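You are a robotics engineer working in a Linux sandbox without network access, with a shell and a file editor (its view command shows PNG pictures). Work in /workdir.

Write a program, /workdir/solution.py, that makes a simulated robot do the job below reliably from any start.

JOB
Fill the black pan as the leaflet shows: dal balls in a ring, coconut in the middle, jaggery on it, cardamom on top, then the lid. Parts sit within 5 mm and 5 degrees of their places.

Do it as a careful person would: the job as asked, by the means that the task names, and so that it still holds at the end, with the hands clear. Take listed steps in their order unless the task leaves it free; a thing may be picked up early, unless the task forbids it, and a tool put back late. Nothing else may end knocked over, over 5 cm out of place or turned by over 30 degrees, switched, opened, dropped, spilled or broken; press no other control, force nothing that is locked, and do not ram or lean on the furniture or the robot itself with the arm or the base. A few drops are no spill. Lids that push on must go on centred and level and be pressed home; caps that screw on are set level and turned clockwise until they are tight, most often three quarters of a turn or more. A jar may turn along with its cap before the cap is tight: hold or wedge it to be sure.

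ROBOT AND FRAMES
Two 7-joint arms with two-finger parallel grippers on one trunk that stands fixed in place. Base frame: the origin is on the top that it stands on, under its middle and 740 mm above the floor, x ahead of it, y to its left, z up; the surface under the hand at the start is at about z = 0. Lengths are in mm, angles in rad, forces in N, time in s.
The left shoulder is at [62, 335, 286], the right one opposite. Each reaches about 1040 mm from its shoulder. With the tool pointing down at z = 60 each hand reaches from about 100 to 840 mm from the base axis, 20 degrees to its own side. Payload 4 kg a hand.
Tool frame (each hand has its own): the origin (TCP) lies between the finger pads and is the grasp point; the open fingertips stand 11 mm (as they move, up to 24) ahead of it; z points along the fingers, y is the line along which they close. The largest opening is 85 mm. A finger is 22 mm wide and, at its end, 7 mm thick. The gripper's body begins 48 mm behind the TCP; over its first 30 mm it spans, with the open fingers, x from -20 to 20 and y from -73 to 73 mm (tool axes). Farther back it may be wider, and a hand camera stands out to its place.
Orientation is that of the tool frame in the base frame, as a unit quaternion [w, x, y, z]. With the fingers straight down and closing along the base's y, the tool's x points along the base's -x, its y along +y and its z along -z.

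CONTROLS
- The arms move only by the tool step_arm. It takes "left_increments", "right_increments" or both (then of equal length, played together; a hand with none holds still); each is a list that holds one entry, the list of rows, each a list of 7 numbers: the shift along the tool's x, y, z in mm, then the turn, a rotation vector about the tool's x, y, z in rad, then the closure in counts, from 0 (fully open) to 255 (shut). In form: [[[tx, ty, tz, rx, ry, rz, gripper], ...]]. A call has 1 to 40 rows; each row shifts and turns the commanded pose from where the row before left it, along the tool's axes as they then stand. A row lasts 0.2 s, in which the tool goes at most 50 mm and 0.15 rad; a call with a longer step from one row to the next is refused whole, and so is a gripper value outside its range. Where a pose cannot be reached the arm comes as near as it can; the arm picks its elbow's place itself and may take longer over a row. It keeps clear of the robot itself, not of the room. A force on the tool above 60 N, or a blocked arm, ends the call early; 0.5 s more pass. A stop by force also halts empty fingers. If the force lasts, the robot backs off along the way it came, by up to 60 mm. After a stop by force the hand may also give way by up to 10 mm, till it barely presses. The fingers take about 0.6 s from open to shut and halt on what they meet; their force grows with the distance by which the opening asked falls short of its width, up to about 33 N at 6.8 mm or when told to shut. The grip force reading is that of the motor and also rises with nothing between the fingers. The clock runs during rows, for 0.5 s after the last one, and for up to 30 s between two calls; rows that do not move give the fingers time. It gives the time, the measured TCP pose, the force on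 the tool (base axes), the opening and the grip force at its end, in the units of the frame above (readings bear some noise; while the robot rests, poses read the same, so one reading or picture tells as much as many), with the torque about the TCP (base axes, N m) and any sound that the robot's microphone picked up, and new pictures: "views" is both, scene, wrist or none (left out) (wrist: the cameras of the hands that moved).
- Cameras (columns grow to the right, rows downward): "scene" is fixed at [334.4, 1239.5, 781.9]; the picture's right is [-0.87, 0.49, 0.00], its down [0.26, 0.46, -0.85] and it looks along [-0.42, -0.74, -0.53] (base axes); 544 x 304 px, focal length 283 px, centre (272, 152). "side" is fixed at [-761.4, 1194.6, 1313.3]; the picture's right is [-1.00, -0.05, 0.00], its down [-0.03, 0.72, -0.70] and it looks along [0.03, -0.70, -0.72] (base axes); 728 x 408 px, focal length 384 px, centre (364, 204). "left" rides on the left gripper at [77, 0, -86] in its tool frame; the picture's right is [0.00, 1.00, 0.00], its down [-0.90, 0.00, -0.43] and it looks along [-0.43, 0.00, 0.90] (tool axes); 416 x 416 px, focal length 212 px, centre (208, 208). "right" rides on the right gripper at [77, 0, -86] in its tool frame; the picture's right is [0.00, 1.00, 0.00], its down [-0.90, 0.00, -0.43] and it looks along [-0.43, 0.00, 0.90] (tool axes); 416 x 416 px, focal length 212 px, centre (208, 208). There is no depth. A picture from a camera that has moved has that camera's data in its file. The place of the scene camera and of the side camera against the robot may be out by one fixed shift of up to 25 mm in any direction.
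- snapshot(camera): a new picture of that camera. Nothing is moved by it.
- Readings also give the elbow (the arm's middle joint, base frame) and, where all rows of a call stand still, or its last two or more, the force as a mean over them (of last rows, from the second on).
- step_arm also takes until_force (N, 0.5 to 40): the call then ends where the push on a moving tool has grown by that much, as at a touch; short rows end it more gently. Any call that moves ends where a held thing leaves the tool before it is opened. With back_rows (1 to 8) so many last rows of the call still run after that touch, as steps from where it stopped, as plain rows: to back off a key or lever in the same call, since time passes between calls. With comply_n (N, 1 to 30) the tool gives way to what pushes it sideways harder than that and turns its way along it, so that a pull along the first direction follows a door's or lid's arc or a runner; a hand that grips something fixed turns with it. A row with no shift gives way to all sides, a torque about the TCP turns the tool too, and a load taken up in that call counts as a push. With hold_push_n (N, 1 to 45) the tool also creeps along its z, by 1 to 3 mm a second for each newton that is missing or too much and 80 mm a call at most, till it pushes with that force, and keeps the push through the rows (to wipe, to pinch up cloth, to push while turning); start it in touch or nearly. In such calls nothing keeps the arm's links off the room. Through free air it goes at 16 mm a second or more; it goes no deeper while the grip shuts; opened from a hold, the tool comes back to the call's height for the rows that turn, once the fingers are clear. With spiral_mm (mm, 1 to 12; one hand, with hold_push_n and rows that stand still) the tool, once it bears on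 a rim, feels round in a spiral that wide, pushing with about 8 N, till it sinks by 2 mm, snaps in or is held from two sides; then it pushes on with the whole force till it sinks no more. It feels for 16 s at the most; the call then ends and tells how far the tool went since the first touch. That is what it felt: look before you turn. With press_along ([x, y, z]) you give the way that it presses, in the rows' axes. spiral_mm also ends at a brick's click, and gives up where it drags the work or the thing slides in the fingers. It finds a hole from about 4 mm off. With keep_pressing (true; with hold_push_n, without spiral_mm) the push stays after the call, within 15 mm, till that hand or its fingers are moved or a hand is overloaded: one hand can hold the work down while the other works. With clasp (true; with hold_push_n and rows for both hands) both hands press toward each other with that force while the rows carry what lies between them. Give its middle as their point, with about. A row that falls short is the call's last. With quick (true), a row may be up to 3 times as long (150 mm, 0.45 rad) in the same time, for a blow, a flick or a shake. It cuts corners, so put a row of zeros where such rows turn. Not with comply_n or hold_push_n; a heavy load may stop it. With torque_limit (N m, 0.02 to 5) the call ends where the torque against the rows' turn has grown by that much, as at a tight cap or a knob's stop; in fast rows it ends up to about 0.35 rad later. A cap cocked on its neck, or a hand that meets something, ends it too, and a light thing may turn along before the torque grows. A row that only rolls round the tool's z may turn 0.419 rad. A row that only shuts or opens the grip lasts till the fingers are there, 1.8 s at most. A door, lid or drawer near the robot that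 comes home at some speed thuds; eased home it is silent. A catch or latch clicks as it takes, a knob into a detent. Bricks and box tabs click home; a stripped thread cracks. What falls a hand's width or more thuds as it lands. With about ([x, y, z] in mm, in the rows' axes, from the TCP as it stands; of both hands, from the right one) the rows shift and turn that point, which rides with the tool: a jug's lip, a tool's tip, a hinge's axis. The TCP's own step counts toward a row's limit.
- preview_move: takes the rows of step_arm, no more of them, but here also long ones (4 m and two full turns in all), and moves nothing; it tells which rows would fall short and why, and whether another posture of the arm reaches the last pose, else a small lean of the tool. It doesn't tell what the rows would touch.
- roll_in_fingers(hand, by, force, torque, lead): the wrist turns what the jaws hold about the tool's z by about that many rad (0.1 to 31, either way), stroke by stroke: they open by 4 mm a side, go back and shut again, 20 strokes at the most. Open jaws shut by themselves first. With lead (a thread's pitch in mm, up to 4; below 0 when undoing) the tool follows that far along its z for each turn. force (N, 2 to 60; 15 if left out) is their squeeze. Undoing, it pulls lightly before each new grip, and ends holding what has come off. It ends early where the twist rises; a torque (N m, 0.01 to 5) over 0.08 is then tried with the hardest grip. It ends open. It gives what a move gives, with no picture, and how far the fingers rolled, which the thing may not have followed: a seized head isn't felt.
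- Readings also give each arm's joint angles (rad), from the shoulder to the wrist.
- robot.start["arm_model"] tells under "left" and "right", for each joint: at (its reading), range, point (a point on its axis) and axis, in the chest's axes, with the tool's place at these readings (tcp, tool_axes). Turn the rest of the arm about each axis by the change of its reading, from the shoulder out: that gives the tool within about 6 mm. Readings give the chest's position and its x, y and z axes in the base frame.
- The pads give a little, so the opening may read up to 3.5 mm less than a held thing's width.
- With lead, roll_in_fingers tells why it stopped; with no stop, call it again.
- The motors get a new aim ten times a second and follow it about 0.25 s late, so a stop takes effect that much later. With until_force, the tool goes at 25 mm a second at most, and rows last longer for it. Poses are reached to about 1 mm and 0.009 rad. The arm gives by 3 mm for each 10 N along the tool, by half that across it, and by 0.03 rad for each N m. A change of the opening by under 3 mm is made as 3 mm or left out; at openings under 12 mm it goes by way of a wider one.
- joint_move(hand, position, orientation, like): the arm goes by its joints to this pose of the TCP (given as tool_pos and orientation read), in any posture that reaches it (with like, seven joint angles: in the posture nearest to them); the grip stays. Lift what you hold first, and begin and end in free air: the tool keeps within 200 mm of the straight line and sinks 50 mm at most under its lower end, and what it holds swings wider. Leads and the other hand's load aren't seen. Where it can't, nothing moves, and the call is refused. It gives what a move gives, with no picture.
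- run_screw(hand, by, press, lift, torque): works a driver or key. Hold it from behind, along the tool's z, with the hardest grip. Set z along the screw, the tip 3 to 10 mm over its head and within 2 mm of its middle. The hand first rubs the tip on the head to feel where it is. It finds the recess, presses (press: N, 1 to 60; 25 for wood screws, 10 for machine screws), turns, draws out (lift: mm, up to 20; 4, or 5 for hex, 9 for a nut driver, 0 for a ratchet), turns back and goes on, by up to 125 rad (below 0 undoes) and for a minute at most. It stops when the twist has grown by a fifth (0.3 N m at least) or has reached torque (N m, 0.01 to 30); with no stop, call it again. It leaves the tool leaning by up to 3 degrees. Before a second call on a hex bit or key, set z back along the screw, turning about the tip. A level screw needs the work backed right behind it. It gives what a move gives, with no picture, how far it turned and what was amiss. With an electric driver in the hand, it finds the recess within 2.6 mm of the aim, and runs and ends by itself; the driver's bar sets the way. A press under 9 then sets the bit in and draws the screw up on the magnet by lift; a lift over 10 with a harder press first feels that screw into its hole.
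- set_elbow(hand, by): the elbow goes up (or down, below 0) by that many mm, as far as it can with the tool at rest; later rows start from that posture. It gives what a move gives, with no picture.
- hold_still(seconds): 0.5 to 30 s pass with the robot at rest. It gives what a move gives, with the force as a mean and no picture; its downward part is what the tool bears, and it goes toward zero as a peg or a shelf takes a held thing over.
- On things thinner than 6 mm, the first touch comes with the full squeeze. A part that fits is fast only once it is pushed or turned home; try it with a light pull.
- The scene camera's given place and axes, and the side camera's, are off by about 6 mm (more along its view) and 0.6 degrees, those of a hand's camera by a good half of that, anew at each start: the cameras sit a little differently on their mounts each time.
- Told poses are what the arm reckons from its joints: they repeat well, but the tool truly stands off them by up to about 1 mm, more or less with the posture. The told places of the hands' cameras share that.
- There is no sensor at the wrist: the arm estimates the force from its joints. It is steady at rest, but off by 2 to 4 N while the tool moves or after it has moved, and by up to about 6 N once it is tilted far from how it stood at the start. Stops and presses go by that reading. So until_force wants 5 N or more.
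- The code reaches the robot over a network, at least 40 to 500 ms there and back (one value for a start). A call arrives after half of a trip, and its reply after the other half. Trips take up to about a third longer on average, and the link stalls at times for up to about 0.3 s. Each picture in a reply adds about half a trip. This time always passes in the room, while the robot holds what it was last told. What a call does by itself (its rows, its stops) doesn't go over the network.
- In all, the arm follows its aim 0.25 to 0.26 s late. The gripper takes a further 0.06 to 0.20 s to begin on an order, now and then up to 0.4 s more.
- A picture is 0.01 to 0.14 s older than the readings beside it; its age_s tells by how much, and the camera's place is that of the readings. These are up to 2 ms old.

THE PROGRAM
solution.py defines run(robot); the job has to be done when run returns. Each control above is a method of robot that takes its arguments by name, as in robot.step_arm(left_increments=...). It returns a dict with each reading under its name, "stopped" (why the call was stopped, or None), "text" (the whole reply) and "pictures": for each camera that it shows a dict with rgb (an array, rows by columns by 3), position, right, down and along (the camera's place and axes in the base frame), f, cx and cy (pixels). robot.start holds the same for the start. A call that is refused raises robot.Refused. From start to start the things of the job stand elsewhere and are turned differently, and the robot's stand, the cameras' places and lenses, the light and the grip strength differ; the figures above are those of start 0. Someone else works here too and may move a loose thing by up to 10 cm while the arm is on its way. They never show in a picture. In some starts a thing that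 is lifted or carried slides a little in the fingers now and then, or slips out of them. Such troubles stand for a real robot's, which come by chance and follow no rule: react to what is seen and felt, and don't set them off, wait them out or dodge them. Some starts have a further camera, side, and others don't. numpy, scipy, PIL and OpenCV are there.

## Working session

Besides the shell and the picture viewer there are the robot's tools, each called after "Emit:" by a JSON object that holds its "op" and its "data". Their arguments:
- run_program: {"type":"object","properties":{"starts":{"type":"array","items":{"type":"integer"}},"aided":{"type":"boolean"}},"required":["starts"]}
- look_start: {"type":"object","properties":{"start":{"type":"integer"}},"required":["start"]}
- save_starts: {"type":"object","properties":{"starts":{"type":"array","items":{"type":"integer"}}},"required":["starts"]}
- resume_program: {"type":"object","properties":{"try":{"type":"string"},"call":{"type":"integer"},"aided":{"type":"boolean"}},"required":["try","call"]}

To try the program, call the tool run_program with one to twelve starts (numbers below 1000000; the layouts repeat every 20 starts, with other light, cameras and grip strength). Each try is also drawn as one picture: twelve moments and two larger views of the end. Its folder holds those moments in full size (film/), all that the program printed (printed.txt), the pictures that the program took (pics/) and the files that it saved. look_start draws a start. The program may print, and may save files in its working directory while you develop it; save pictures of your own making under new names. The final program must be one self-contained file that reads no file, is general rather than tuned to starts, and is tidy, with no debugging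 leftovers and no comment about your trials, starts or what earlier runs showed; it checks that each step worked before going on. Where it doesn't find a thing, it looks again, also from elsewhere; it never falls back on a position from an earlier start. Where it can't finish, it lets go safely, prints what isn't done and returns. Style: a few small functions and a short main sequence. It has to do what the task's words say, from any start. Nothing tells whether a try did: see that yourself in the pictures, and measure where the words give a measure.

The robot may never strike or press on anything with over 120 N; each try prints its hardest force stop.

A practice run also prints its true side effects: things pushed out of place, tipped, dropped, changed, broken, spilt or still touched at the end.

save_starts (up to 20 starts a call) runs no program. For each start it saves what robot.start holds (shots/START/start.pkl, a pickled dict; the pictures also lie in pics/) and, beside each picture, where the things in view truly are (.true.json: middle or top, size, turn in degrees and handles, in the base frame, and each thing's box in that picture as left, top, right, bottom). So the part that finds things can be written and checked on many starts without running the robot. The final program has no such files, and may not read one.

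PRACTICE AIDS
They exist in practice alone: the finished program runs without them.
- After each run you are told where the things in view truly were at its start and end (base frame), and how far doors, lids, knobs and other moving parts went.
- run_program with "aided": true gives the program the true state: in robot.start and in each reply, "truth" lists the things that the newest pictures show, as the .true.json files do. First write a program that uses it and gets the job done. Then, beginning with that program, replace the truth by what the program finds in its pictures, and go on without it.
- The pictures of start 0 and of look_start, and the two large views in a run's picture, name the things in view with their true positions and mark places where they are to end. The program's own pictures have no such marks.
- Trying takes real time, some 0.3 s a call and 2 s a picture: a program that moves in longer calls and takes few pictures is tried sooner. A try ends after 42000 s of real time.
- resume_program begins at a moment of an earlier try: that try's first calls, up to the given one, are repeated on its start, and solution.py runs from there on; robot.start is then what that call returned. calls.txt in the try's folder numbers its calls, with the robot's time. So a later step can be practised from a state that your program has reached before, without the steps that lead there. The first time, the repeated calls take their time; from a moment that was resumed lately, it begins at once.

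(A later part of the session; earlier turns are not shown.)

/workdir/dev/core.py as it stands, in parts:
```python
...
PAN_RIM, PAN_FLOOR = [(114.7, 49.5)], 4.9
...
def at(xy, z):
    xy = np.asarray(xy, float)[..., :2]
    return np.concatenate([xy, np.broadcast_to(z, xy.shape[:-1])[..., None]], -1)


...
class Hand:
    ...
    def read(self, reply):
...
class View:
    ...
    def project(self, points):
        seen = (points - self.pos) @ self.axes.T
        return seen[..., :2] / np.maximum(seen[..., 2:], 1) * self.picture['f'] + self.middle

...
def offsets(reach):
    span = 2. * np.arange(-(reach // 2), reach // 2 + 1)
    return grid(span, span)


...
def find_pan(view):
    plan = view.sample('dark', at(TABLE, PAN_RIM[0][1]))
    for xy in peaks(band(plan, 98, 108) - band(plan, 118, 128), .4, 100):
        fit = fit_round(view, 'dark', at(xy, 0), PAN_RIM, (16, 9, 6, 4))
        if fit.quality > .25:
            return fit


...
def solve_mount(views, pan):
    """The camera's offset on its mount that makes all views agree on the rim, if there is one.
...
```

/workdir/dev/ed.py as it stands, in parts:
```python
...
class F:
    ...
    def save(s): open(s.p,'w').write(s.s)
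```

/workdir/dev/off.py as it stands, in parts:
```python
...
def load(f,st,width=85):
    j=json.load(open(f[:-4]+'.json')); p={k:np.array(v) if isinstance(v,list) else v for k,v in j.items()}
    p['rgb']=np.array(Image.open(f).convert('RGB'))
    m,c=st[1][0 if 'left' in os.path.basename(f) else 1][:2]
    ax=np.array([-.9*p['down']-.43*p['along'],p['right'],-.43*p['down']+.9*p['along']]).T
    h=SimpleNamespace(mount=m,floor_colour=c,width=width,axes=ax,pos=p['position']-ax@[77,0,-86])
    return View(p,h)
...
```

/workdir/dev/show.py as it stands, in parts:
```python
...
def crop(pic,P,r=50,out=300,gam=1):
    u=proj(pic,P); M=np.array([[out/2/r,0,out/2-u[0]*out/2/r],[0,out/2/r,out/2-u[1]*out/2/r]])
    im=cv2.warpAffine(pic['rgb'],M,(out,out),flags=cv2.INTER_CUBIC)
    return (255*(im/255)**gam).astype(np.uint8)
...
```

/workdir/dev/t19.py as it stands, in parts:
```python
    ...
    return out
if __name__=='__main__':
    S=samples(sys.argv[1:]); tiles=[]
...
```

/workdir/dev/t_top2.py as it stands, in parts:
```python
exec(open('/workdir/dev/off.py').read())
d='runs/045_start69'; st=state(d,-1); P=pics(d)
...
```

View /workdir/runs/055_start1002/film.png

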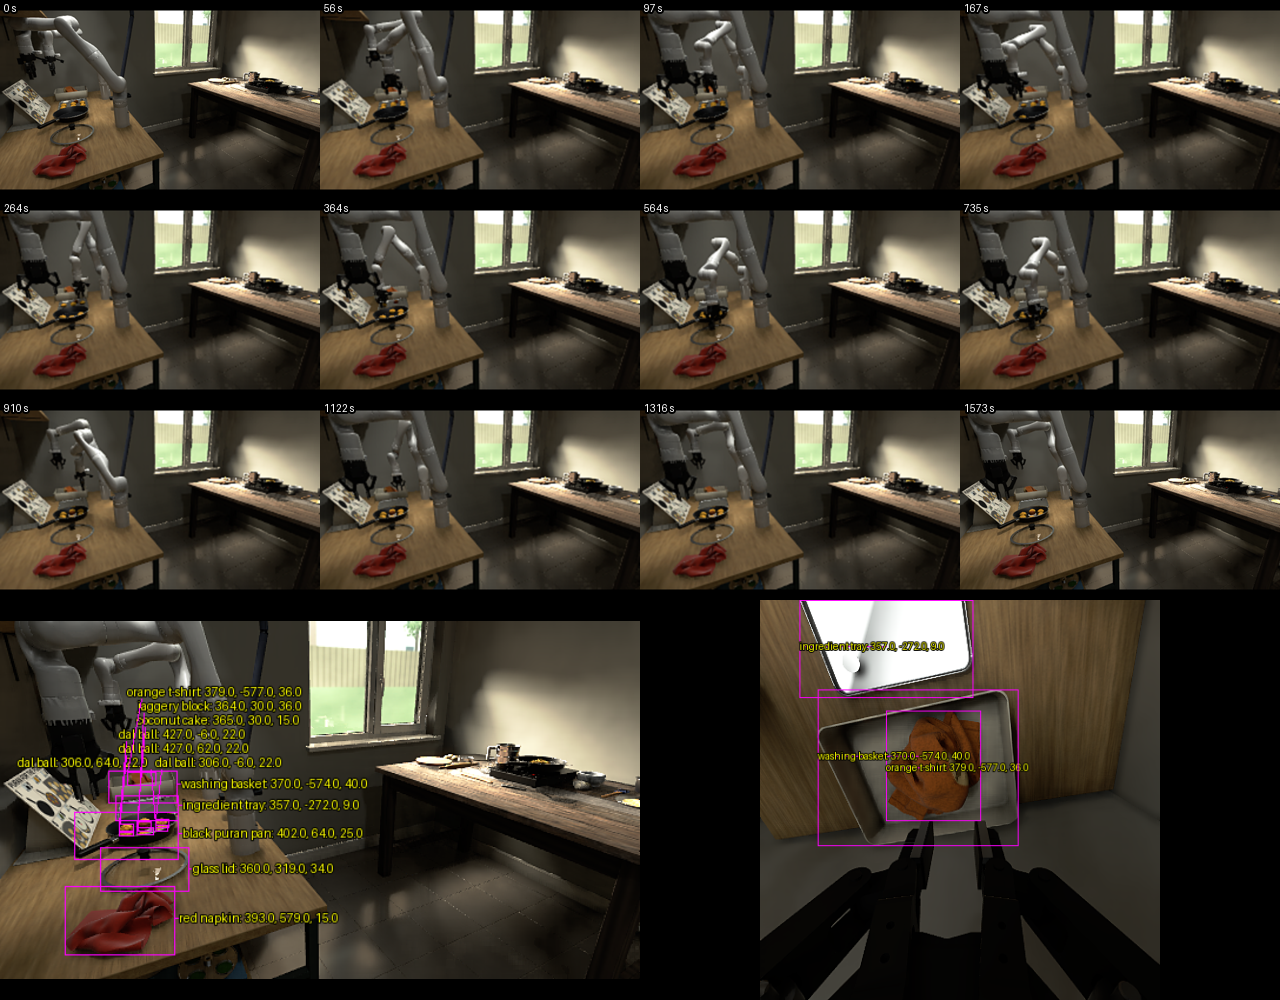

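```bash
cd /workdir; cat dev/off.py; ls runs/055_start1002/pics | grep png | tr '\n' ' ' | head -c 3000; echo; awk '{print}' runs/055_start1002/calls.txt | sed -n 1,12p
```

```text
import sys,glob,json,pickle,os,numpy as np
from PIL import Image
exec(open('/workdir/dev/core.py').read()+open('/workdir/dev/podpart.py').read()+open('/workdir/dev/lidpart.py').read())
np.set_printoptions(precision=1,suppress=True,linewidth=200)
def state(d,n=None):
    fs=sorted(glob.glob(d+'/state*.pkl'),key=lambda f:int(f.split('state')[-1][:-4] or 0))
    return pickle.load(open(fs[0] if n is None else fs[n],'rb'))
def load(f,st,width=85):
    j=json.load(open(f[:-4]+'.json')); p={k:np.array(v) if isinstance(v,list) else v for k,v in j.items()}
    p['rgb']=np.array(Image.open(f).convert('RGB'))
    m,c=st[1][0 if 'left' in os.path.basename(f) else 1][:2]
    ax=np.array([-.9*p['down']-.43*p['along'],p['right'],-.43*p['down']+.9*p['along']]).T
    h=SimpleNamespace(mount=m,floor_colour=c,width=width,axes=ax,pos=p['position']-ax@[77,0,-86])
    return View(p,h)
def pics(d):
    calls=[int(l.split()[0]) for l in open(d+'/calls.txt') if 'snapshot' in l]
    fs=sorted(glob.glob(d+'/pics/*.png'),key=lambda f:int(os.path.basename(f).split('_')[0]))
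    fs=[f for f in fs if not os.path.basename(f).startswith('000')]
    return dict(zip(calls[-len(fs):],fs))
000_left.png 000_right.png 000_scene.png 000_side.png 019_left.png 023_left.png 028_left.png 033_left.png 038_left.png 049_right.png 053_right.png 058_right.png 063_right.png 068_right.png 072_right.png 074_right.png 077_right.png 081_right.png 085_right.png 093_right.png 102_right.png 106_right.png 110_right.png 122_right.png 130_right.png 134_right.png 138_right.png 148_right.png 155_right.png 159_right.png 163_right.png 175_right.png 183_right.png 187_right.png 190_right.png 202_right.png 209_right.png 214_right.png 217_right.png 227_right.png 233_right.png 238_right.png 242_right.png 249_right.png 256_right.png 261_right.png 266_right.png 283_right.png 289_right.png 293_right.png 303_right.png 306_right.png 325_right.png 329_right.png 341_right.png 345_right.png 356_right.png 359_right.png 379_right.png 383_right.png 393_right.png 396_right.png 411_right.png 415_right.png 427_right.png 430_right.png 434_right.png 438_right.png 458_right.png 461_right.png 464_right.png 468_right.png 472_right.png 476_right.png 489_right.png 492_right.png 495_right.png 498_right.png 502_right.png 506_right.png 527_right.png 530_right.png 533_right.png 537_right.png 541_right.png 545_right.png 565_right.png 568_right.png 571_right.png 574_right.png 578_right.png 582_right.png 601_right.png 604_right.png 607_right.png 611_right.png 623_right.png 626_right.png 629_right.png 632_right.png 642_right.png 645_right.png 648_right.png 651_right.png 663_right.png 666_right.png 669_right.png 672_right.png 682_right.png 686_right.png 690_right.png 693_right.png 697_right.png 701_right.png 719_right.png 723_right.png 726_right.png 729_right.png 740_right.png 743_right.png 746_right.png 749_right.png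 761_right.png 764_right.png 767_right.png 770_right.png 781_right.png 785_right.png 788_right.png 792_right.png 803_right.png 807_right.png 810_right.png 814_right.png 825_right.png 829_right.png 832_right.png 835_right.png 
1 1.5 s set_elbow
2 2.5 s step_arm
3 5.1 s set_elbow
4 6.3 s step_arm
5 9.0 s step_arm
6 10.1 s set_elbow
7 11.7 s step_arm
8 15.9 s joint_move
9 16.9 s set_elbow
10 19.4 s step_arm
11 24.5 s joint_move
12 30.7 s joint_move
```

```bash
cd /workdir; cat > dev/sheet.py <<'EOF'
import sys,glob,os
from PIL import Image,ImageDraw
d,a,b=sys.argv[1],int(sys.argv[2]),int(sys.argv[3]); sz=int(sys.argv[4]) if len(sys.argv)>4 else 260
fs=sorted(glob.glob(d+'/pics/*.png'),key=lambda f:int(os.path.basename(f).split('_')[0]))
fs=[f for f in fs if a<=int(os.path.basename(f).split('_')[0])<=b]
c=min(len(fs),1560//sz); r=(len(fs)+c-1)//c; h=int(sz*.78)
S=Image.new('RGB',(c*sz,r*h))
for i,f in enumerate(fs):
    im=Image.open(f).convert('RGB').crop((0,0,416,325)).resize((sz,h),Image.LANCZOS)
    ImageDraw.Draw(im).text((3,3),os.path.basename(f),fill=(0,255,255))
    S.paste(im,((i%c)*sz,(i//c)*h))
S.save('/tmp/sheet.png')
EOF
python3 dev/sheet.py runs/055_start1002 230 440; grep -n "" runs/055_start1002/calls.txt | sed -n 245,300p | cut -d: -f2 | tr '\n' ';'
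```

```text
245 461.9 s step_arm;246 463.6 s step_arm;247 465.0 s step_arm;248 466.4 s step_arm;249 466.6 s snapshot;250 468.2 s set_elbow;251 470.0 s step_arm;252 471.1 s step_arm;253 471.4 s snapshot;254 473.6 s step_arm;255 474.9 s step_arm;256 479.5 s step_arm;257 480.8 s step_arm;258 482.4 s step_arm;259 484.4 s step_arm;260 486.3 s step_arm;261 489.1 s step_arm;262 489.4 s snapshot;263 492.4 s step_arm;264 493.4 s step_arm;265 493.6 s snapshot;266 495.2 s step_arm;267 499.9 s step_arm;268 507.2 s joint_move;269 510.7 s step_arm;270 511.9 s set_elbow;271 513.1 s step_arm;272 514.1 s set_elbow;273 518.5 s step_arm;274 519.8 s step_arm;275 522.0 s step_arm;276 524.0 s step_arm;277 525.4 s step_arm;278 532.6 s joint_move;279 535.5 s step_arm;280 539.4 s joint_move;281 543.3 s step_arm;282 543.6 s snapshot;283 546.8 s joint_move;284 548.7 s step_arm;285 549.7 s step_arm;286 550.0 s snapshot;287 556.3 s joint_move;288 557.5 s step_arm;289 558.7 s step_arm;290 563.2 s step_arm;291 564.4 s step_arm;292 565.8 s step_arm;293 567.8 s step_arm;294 569.2 s step_arm;295 574.4 s joint_move;296 576.4 s step_arm;297 576.6 s snapshot;298 579.0 s step_arm;299 580.0 s step_arm;300 581.1 s step_arm;
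```

View /tmp/sheet.png

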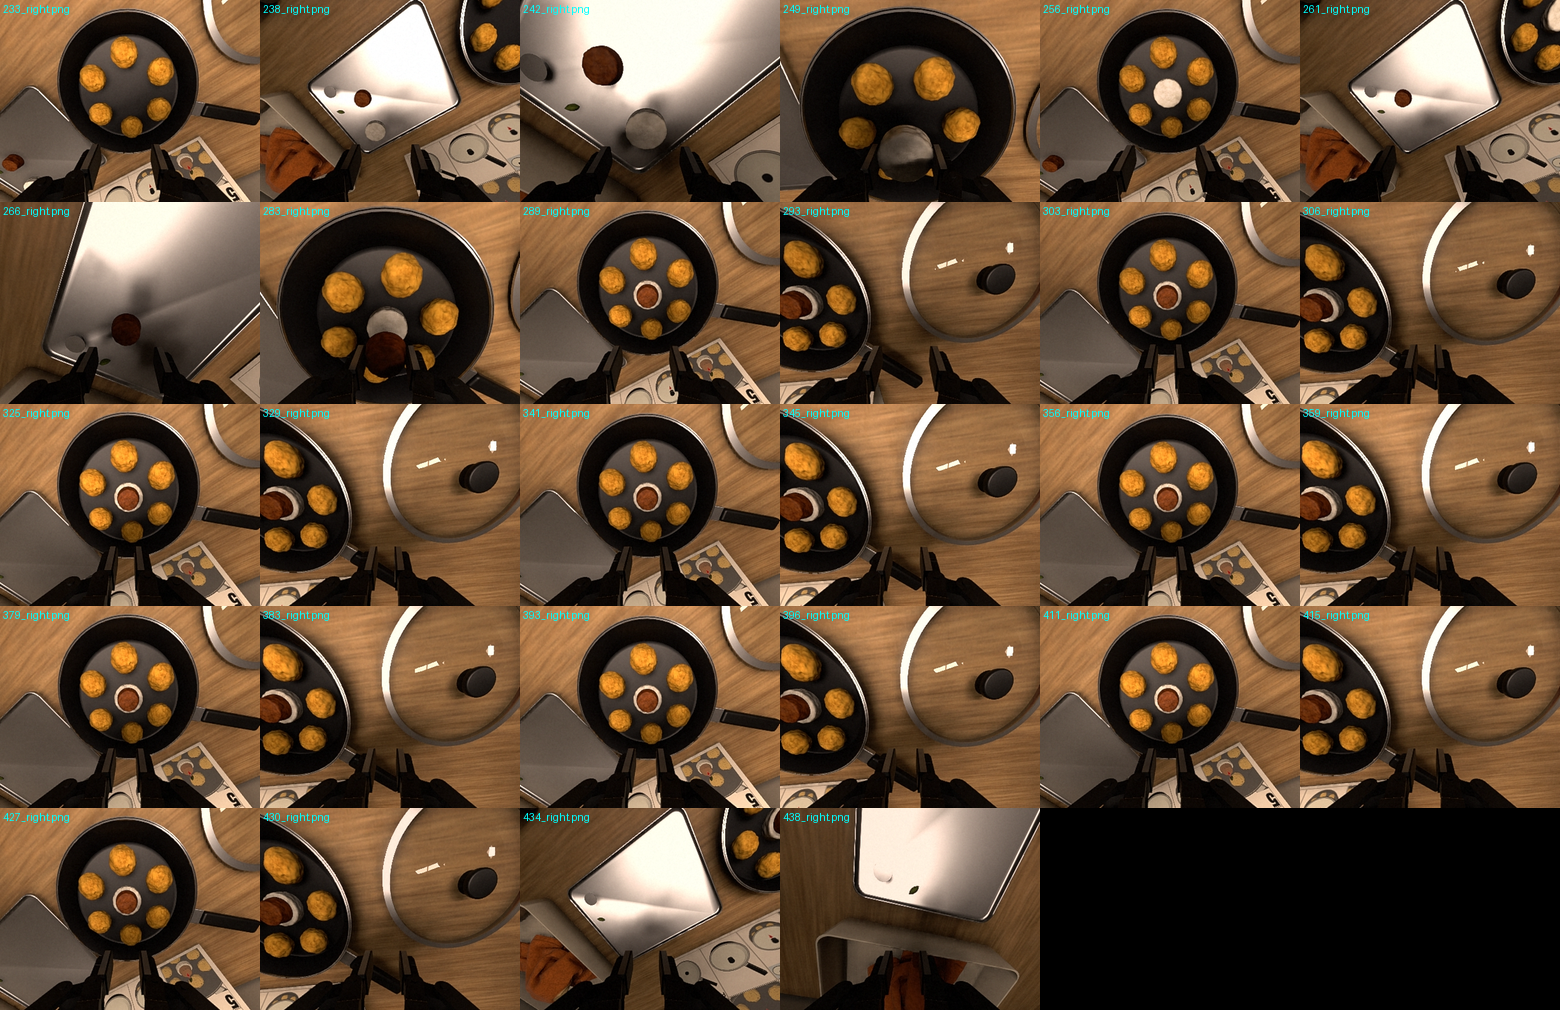

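```bash
cd /workdir; python3 dev/sheet.py runs/055_start1002 434 672; sed -n 395,470p runs/055_start1002/calls.txt | tr '\n' ';'
```

```text
395 777.4 s step_arm;396 779.0 s step_arm;397 780.2 s step_arm;398 785.3 s joint_move;399 788.1 s step_arm;400 789.8 s step_arm;401 794.0 s step_arm;402 796.1 s step_arm;403 797.8 s step_arm;404 799.3 s step_arm;405 801.8 s step_arm;406 803.2 s set_elbow;407 804.2 s step_arm;408 804.5 s snapshot;409 807.7 s step_arm;410 808.8 s step_arm;411 809.1 s snapshot;412 811.5 s step_arm;413 813.6 s step_arm;414 813.8 s snapshot;415 817.9 s joint_move;416 819.2 s step_arm;417 819.5 s snapshot;418 821.0 s step_arm;419 827.0 s joint_move;420 828.8 s step_arm;421 829.1 s snapshot;422 838.0 s joint_move;423 839.4 s step_arm;424 840.4 s step_arm;425 840.6 s snapshot;426 842.5 s step_arm;427 843.6 s step_arm;428 848.3 s step_arm;429 849.6 s step_arm;430 851.7 s step_arm;431 853.7 s step_arm;432 855.9 s step_arm;433 857.5 s step_arm;434 859.7 s step_arm;435 861.1 s step_arm;436 863.8 s step_arm;437 864.1 s snapshot;438 867.4 s step_arm;439 868.4 s step_arm;440 868.7 s snapshot;441 870.2 s step_arm;442 871.8 s step_arm;443 872.0 s snapshot;444 876.2 s joint_move;445 877.6 s step_arm;446 877.9 s snapshot;447 879.6 s step_arm;448 885.7 s joint_move;449 887.3 s step_arm;450 887.7 s snapshot;451 896.7 s joint_move;452 898.5 s step_arm;453 899.4 s step_arm;454 899.7 s snapshot;455 901.3 s step_arm;456 904.1 s step_arm;457 905.2 s set_elbow;458 910.0 s step_arm;459 911.4 s step_arm;460 916.5 s step_arm;461 918.6 s step_arm;462 921.4 s step_arm;463 923.6 s step_arm;464 925.6 s step_arm;465 927.7 s step_arm;466 929.4 s step_arm;467 931.8 s step_arm;468 933.1 s step_arm;469 938.0 s step_arm;470 939.0 s set_elbow;
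```

View /tmp/sheet.png

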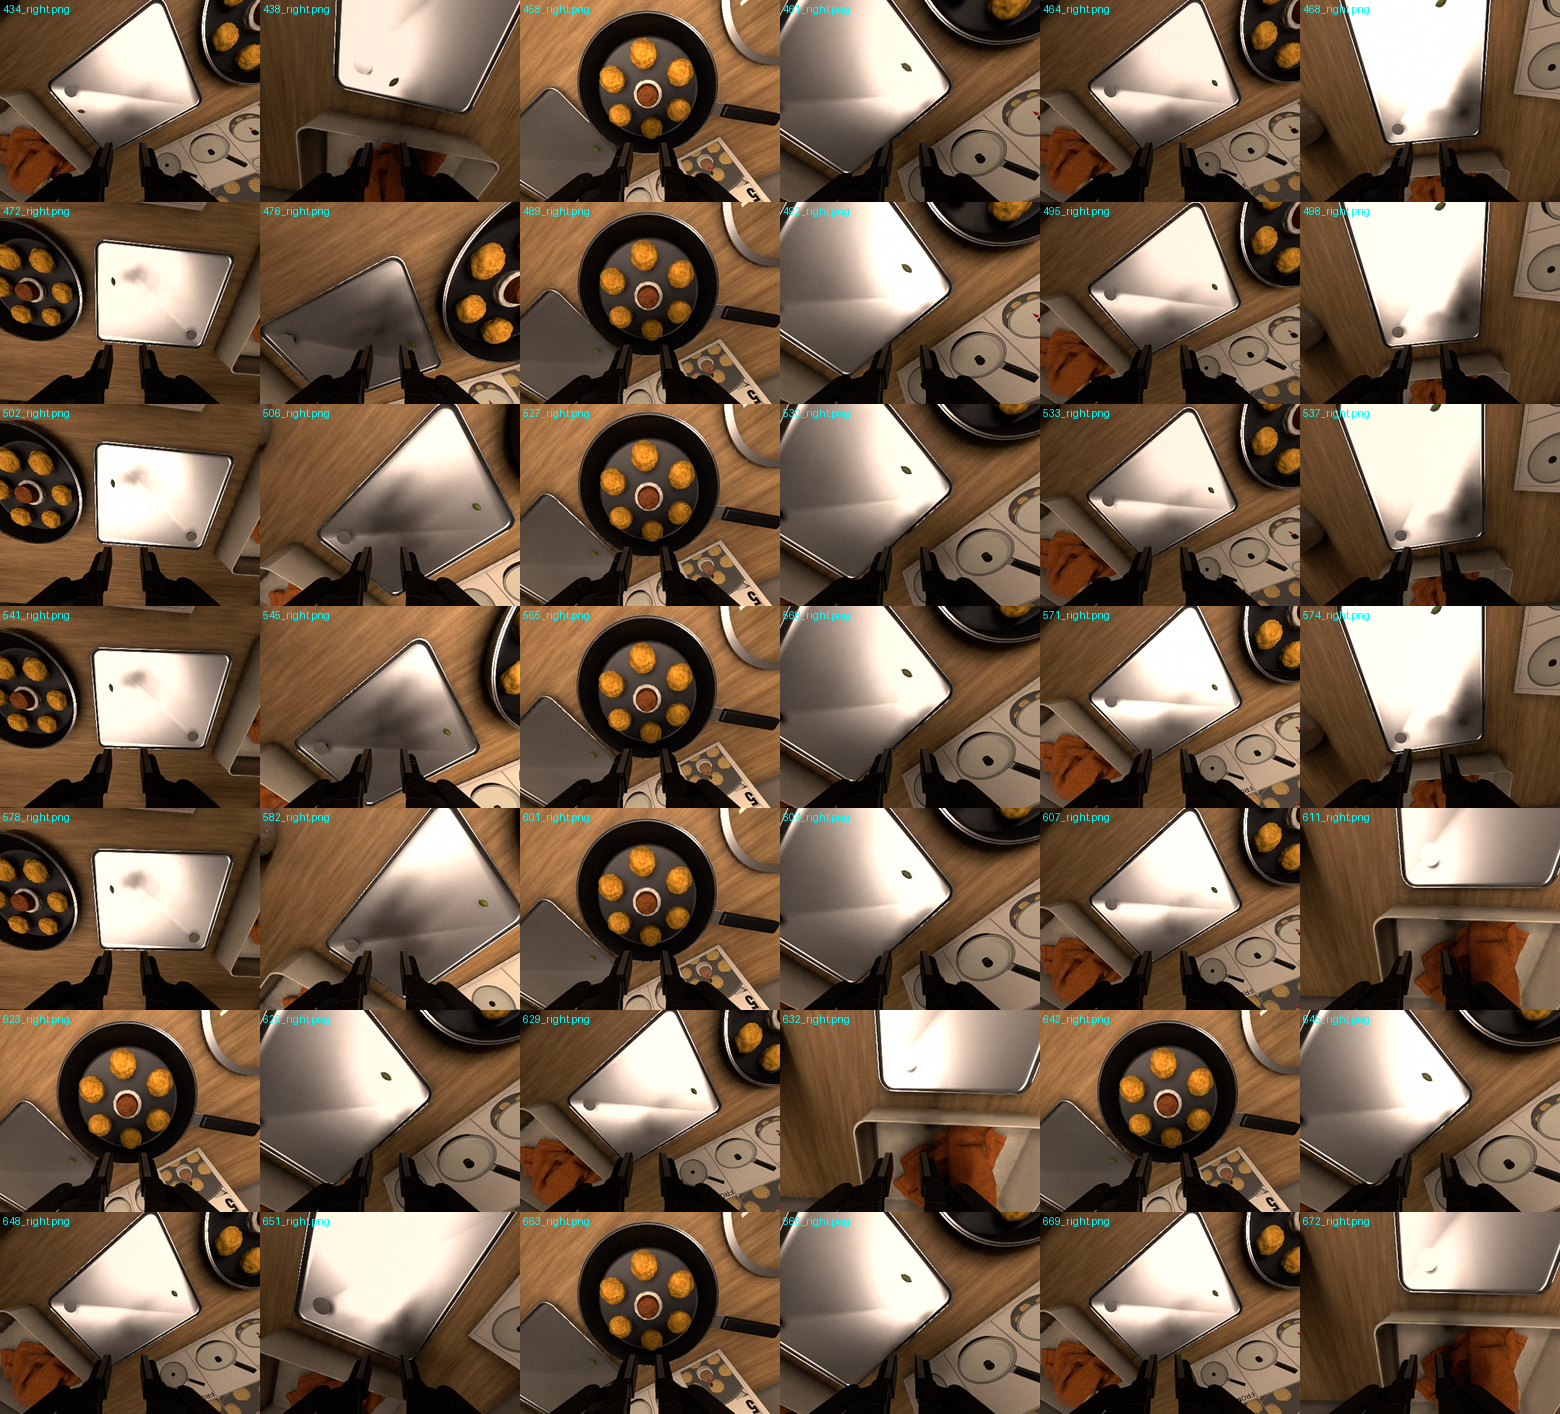

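```bash
cd /workdir; cat > dev/p1002.py <<'EOF'
exec(open('/workdir/dev/off.py').read())
def calib(d,name):
    fs=sorted(glob.glob(d+f'/pics/*_{name}.png'),key=lambda f:int(os.path.basename(f).split('_')[0]))[1:]
    st=(None,[(np.zeros(6),np.full(3,70.))]*2)
    pan=find_pan(load(fs[0],st)).pos[:2]
    views=[load(f,st) for f in fs[1:5]]
    mount=solve_mount(views,pan)
    floor = views[0].project(at(pan + offsets(50), PAN_FLOOR)).astype(int)
    return mount,views[0].rgb[floor[..., 1], floor[..., 0]].mean((0, 1))
if __name__=='__main__':
    d='runs/055_start1002'
    st=(None,[calib(d,'left'),calib(d,'right')]); print(st)
    rows=[]
    for n in (289,293,434,458,461,464,468,476,611):
        v=load(f'{d}/pics/{n}_right.png',st,20)
        rows.append(np.vstack([v.picture['rgb'][:300],np.repeat((v.maps['pod'][:300,:,None]*255).astype(np.uint8),3,2)]))
    Image.fromarray(np.vstack([np.hstack(rows[:4]),np.hstack(rows[4:8])])).save('/tmp/sheet.png')
EOF
python3 dev/p1002.py
```

```text
(None, [(array([-2.3,  0.6, -7. , -0. ,  0. ,  0. ]), array([75.2, 74.1, 71.4], dtype=float32)), (array([ 4.3,  1.3, -3.2,  0. ,  0. ,  0. ]), array([72.1, 62.1, 55.8], dtype=float32))])
```

View /tmp/sheet.png

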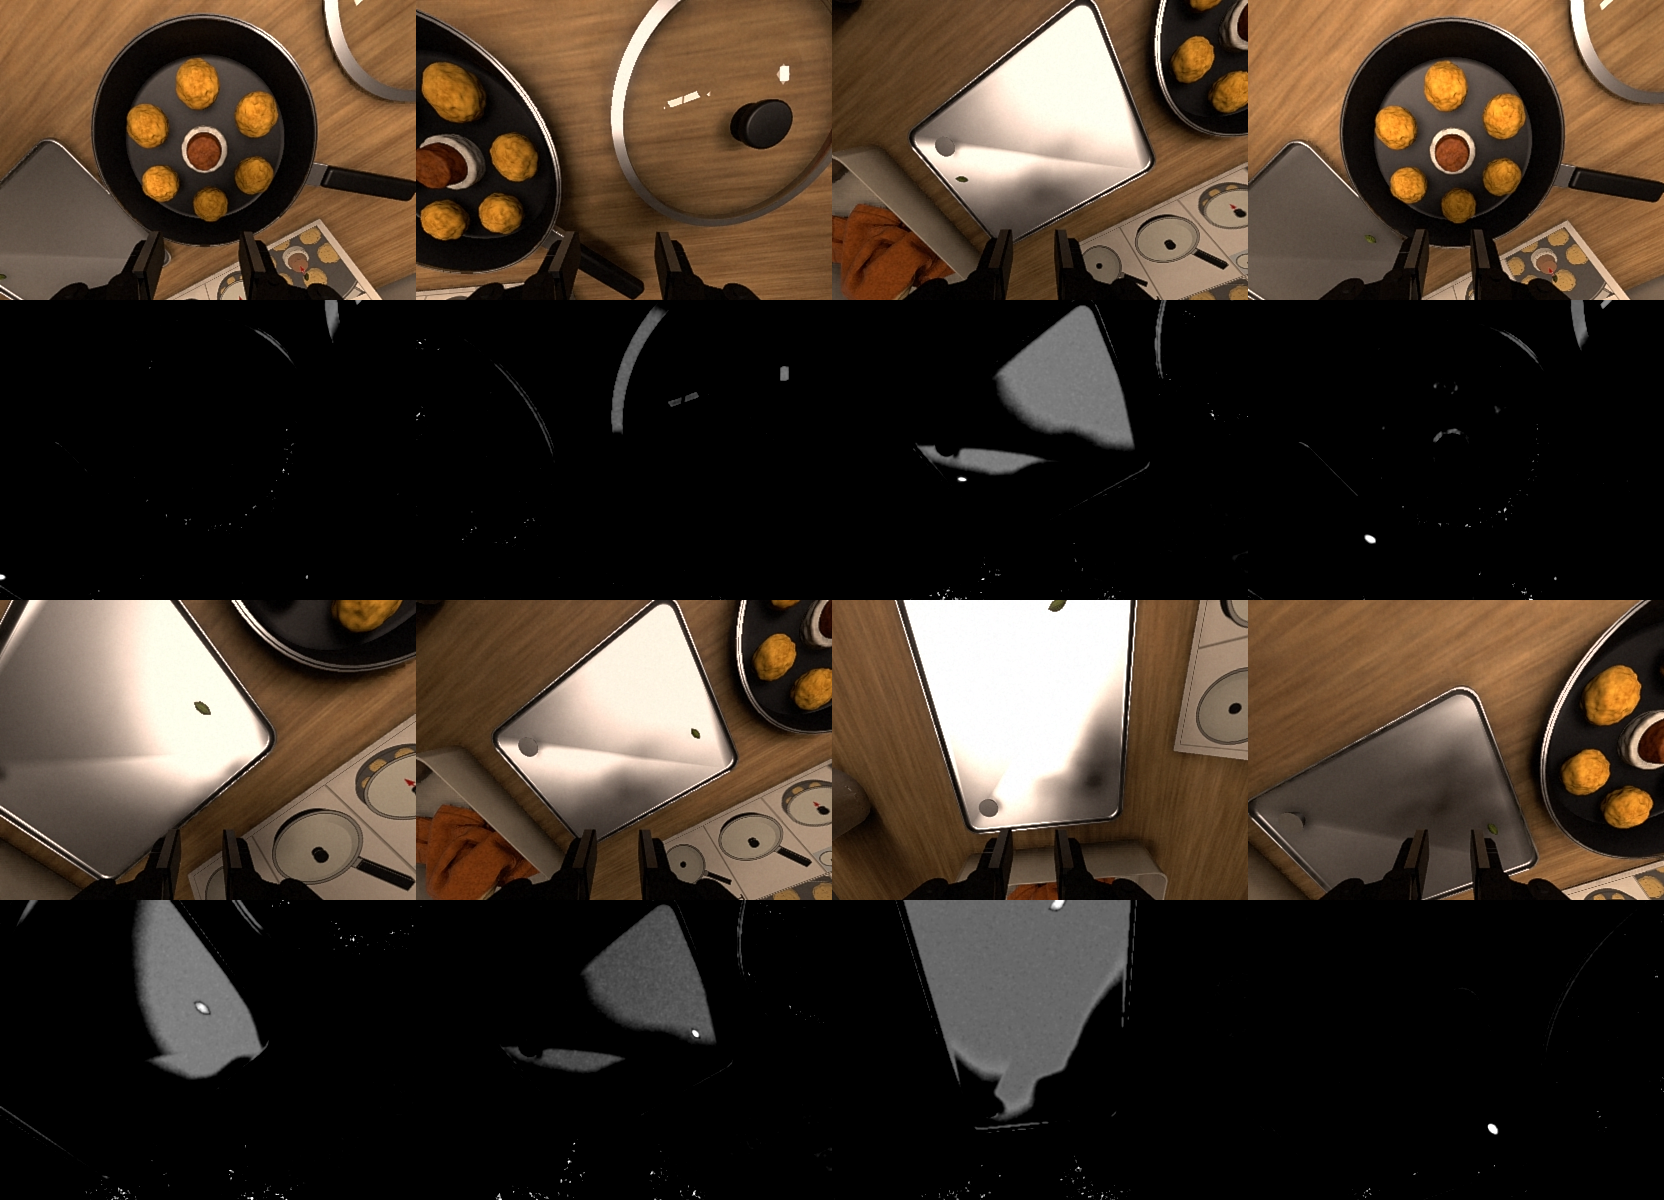

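```bash
cd /workdir; for d in runs/055_*; do echo $d $(wc -l < $d/calls.txt) $(tail -1 $d/calls.txt); done; cat > /tmp/c.py <<'EOF'
__name__='x'
exec(open('/workdir/dev/p1002.py').read())
np.set_printoptions(precision=2)
for d in sorted(glob.glob('runs/055_*')):
    l,r=calib(d,'left'),calib(d,'right')
    print(d,l[1],np.log(l[1]/l[1][1]),r[1],np.log(r[1]/r[1][1]))
for f in sorted(glob.glob('runs/05[0-4]_*/state*.pkl')):
    try: st=pickle.load(open(f,'rb'))
    except Exception as e: continue
    print(f,[np.log(h[1]/h[1][1])[[0,2]] for h in st[1]])
EOF
python3 /tmp/c.py | awk '!s[$1]++' | head -70; python3 dev/sheet.py runs/055_start1010 260 760 220
```

```text
runs/055_start1000 390 390 691.9 s step_arm
runs/055_start1002 789 789 1573.2 s step_arm
runs/055_start1004 374 374 717.7 s step_arm
runs/055_start1006 364 364 632.2 s step_arm
runs/055_start1008 423 423 802.9 s step_arm
runs/055_start1010 698 698 1177.4 s step_arm
runs/055_start1012 353 353 684.3 s step_arm
runs/055_start1014 505 505 938.1 s step_arm
runs/055_start1016 478 478 1001.8 s step_arm
runs/055_start1018 364 364 643.5 s step_arm
runs/055_start1000 [50.04 42.5  34.62] [ 0.16  0.   -0.21] [51.41 49.17 45.16] [ 0.04  0.   -0.08]
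runs/055_start1002 [75.22 74.07 71.41] [ 0.02  0.   -0.04] [72.1  62.07 55.75] [ 0.15  0.   -0.11]
runs/055_start1004 [67.87 64.96 59.46] [ 0.04  0.   -0.09] [65.82 61.5  56.09] [ 0.07  0.   -0.09]
runs/055_start1006 [57.67 58.06 56.47] [-0.01  0.   -0.03] [53.81 53.27 49.34] [ 0.01  0.   -0.08]
runs/055_start1008 [66.1  70.87 75.  ] [-0.07  0.    0.06] [54.32 56.99 60.77] [-0.05  0.    0.06]
runs/055_start1010 [66.35 66.67 68.11] [-0.    0.    0.02] [52.08 55.07 57.6 ] [-0.06  0.    0.05]
runs/055_start1012 [53.26 52.66 51.09] [ 0.01  0.   -0.03] [39.48 37.6  34.78] [ 0.05  0.   -0.08]
runs/055_start1014 [79.47 74.92 67.25] [ 0.06  0.   -0.11] [82.78 78.15 70.15] [ 0.06  0.   -0.11]
runs/055_start1016 [62.26 66.57 70.53] [-0.07  0.    0.06] [43.56 44.74 47.48] [-0.03  0.    0.06]
runs/055_start1018 [68.02 65.23 61.74] [ 0.04  0.   -0.06] [49.85 48.87 46.77] [ 0.02  0.   -0.04]
runs/054_start100/state126.pkl [array([ 0.02, -0.08], dtype=float32), array([ 0.1 , -0.13], dtype=float32)]
runs/054_start100/state154.pkl [array([ 0.02, -0.08], dtype=float32), array([ 0.1 , -0.13], dtype=float32)]
runs/054_start100/state181.pkl [array([ 0.02, -0.08], dtype=float32), array([ 0.1 , -0.13], dtype=float32)]
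runs/054_start100/state205.pkl [array([ 0.02, -0.08], dtype=float32), array([ 0.1 , -0.13], dtype=float32)]
runs/054_start100/state230.pkl [array([ 0.02, -0.08], dtype=float32), array([ 0.1 , -0.13], dtype=float32)]
runs/054_start100/state261.pkl [array([ 0.02, -0.08], dtype=float32), array([ 0.1 , -0.13], dtype=float32)]
runs/054_start100/state284.pkl [array([ 0.02, -0.08], dtype=float32), array([ 0.1 , -0.13], dtype=float32)]
runs/054_start100/state317.pkl [array([ 0.02, -0.08], dtype=float32), array([ 0.1 , -0.13], dtype=float32)]
runs/054_start100/state362.pkl [array([ 0.02, -0.08], dtype=float32), array([ 0.1 , -0.13], dtype=float32)]
runs/054_start100/state76.pkl [array([ 0.02, -0.08], dtype=float32), array([ 0.1 , -0.13], dtype=float32)]
runs/054_start100/state97.pkl [array([ 0.02, -0.08], dtype=float32), array([ 0.1 , -0.13], dtype=float32)]
runs/054_start102/state113.pkl [array([-0.03,  0.04], dtype=float32), array([0.  , 0.02], dtype=float32)]
runs/054_start102/state139.pkl [array([-0.03,  0.04], dtype=float32), array([0.  , 0.02], dtype=float32)]
runs/054_start102/state169.pkl [array([-0.03,  0.04], dtype=float32), array([0.  , 0.02], dtype=float32)]
runs/054_start102/state196.pkl [array([-0.03,  0.04], dtype=float32), array([0.  , 0.02], dtype=float32)]
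runs/054_start102/state216.pkl [array([-0.03,  0.04], dtype=float32), array([0.  , 0.02], dtype=float32)]
runs/054_start102/state242.pkl [array([-0.03,  0.04], dtype=float32), array([0.  , 0.02], dtype=float32)]
runs/054_start102/state270.pkl [array([-0.03,  0.04], dtype=float32), array([0.  , 0.02], dtype=float32)]
runs/054_start102/state313.pkl [array([-0.03,  0.04], dtype=float32), array([0.  , 0.02], dtype=float32)]
runs/054_start102/state60.pkl [array([-0.03,  0.04], dtype=float32), array([0.  , 0.02], dtype=float32)]
runs/054_start102/state84.pkl [array([-0.03,  0.04], dtype=float32), array([0.  , 0.02], dtype=float32)]
runs/054_start104/state108.pkl [array([0.  , 0.01], dtype=float32), array([-0.01,  0.02], dtype=float32)]
runs/054_start104/state141.pkl [array([0.  , 0.01], dtype=float32), array([-0.01,  0.02], dtype=float32)]
runs/054_start104/state162.pkl [array([0.  , 0.01], dtype=float32), array([-0.01,  0.02], dtype=float32)]
runs/054_start104/state187.pkl [array([0.  , 0.01], dtype=float32), array([-0.01,  0.02], dtype=float32)]
runs/054_start104/state211.pkl [array([0.  , 0.01], dtype=float32), array([-0.01,  0.02], dtype=float32)]
runs/054_start104/state232.pkl [array([0.  , 0.01], dtype=float32), array([-0.01,  0.02], dtype=float32)]
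runs/054_start104/state250.pkl [array([0.  , 0.01], dtype=float32), array([-0.01,  0.02], dtype=float32)]
runs/054_start104/state295.pkl [array([0.  , 0.01], dtype=float32), array([-0.01,  0.02], dtype=float32)]
runs/054_start104/state323.pkl [array([0.  , 0.01], dtype=float32), array([-0.01,  0.02], dtype=float32)]
runs/054_start104/state361.pkl [array([0.  , 0.01], dtype=float32), array([-0.01,  0.02], dtype=float32)]
runs/054_start104/state61.pkl [array([0.  , 0.01], dtype=float32), array([-0.01,  0.02], dtype=float32)]
runs/054_start104/state82.pkl [array([0.  , 0.01], dtype=float32), array([-0.01,  0.02], dtype=float32)]
runs/054_start106/state104.pkl [array([ 0.03, -0.12], dtype=float32), array([ 0.01, -0.08], dtype=float32)]
runs/054_start106/state129.pkl [array([ 0.03, -0.12], dtype=float32), array([ 0.01, -0.08], dtype=float32)]
runs/054_start106/state151.pkl [array([ 0.03, -0.12], dtype=float32), array([ 0.01, -0.08], dtype=float32)]
runs/054_start106/state177.pkl [array([ 0.03, -0.12], dtype=float32), array([ 0.01, -0.08], dtype=float32)]
runs/054_start106/state206.pkl [array([ 0.03, -0.12], dtype=float32), array([ 0.01, -0.08], dtype=float32)]
runs/054_start106/state227.pkl [array([ 0.03, -0.12], dtype=float32), array([ 0.01, -0.08], dtype=float32)]
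runs/054_start106/state251.pkl [array([ 0.03, -0.12], dtype=float32), array([ 0.01, -0.08], dtype=float32)]
runs/054_start106/state295.pkl [array([ 0.03, -0.12], dtype=float32), array([ 0.01, -0.08], dtype=float32)]
runs/054_start106/state59.pkl [array([ 0.03, -0.12], dtype=float32), array([ 0.01, -0.08], dtype=float32)]
runs/054_start106/state80.pkl [array([ 0.03, -0.12], dtype=float32), array([ 0.01, -0.08], dtype=float32)]
runs/054_start108/state118.pkl [array([-0.06,  0.04], dtype=float32), array([-0.04,  0.01], dtype=float32)]
runs/054_start108/state138.pkl [array([-0.06,  0.04], dtype=float32), array([-0.04,  0.01], dtype=float32)]
runs/054_start108/state162.pkl [array([-0.06,  0.04], dtype=float32), array([-0.04,  0.01], dtype=float32)]
runs/054_start108/state188.pkl [array([-0.06,  0.04], dtype=float32), array([-0.04,  0.01], dtype=float32)]
runs/054_start108/state210.pkl [array([-0.06,  0.04], dtype=float32), array([-0.04,  0.01], dtype=float32)]
runs/054_start108/state241.pkl [array([-0.06,  0.04], dtype=float32), array([-0.04,  0.01], dtype=float32)]
runs/054_start108/state265.pkl [array([-0.06,  0.04], dtype=float32), array([-0.04,  0.01], dtype=float32)]
runs/054_start108/state302.pkl [array([-0.06,  0.04], dtype=float32), array([-0.04,  0.01], dtype=float32)]
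runs/054_start108/state342.pkl [array([-0.06,  0.04], dtype=float32), array([-0.04,  0.01], dtype=float32)]
runs/054_start108/state58.pkl [array([-0.06,  0.04], dtype=float32), array([-0.04,  0.01], dtype=float32)]
runs/054_start108/state79.pkl [array([-0.06,  0.04], dtype=float32), array([-0.04,  0.01], dtype=float32)]
runs/054_start111/state107.pkl [array([ 0.  , -0.06], dtype=float32), array([-0.01, -0.03], dtype=float32)]
runs/054_start111/state130.pkl [array([ 0.  , -0.06], dtype=float32), array([-0.01, -0.03], dtype=float32)]
runs/054_start111/state151.pkl [array([ 0.  , -0.06], dtype=float32), array([-0.01, -0.03], dtype=float32)]
runs/054_start111/state179.pkl [array([ 0.  , -0.06], dtype=float32), array([-0.01, -0.03], dtype=float32)]
runs/054_start111/state205.pkl [array([ 0.  , -0.06], dtype=float32), array([-0.01, -0.03], dtype=float32)]
runs/054_start111/state226.pkl [array([ 0.  , -0.06], dtype=float32), array([-0.01, -0.03], dtype=float32)]
```

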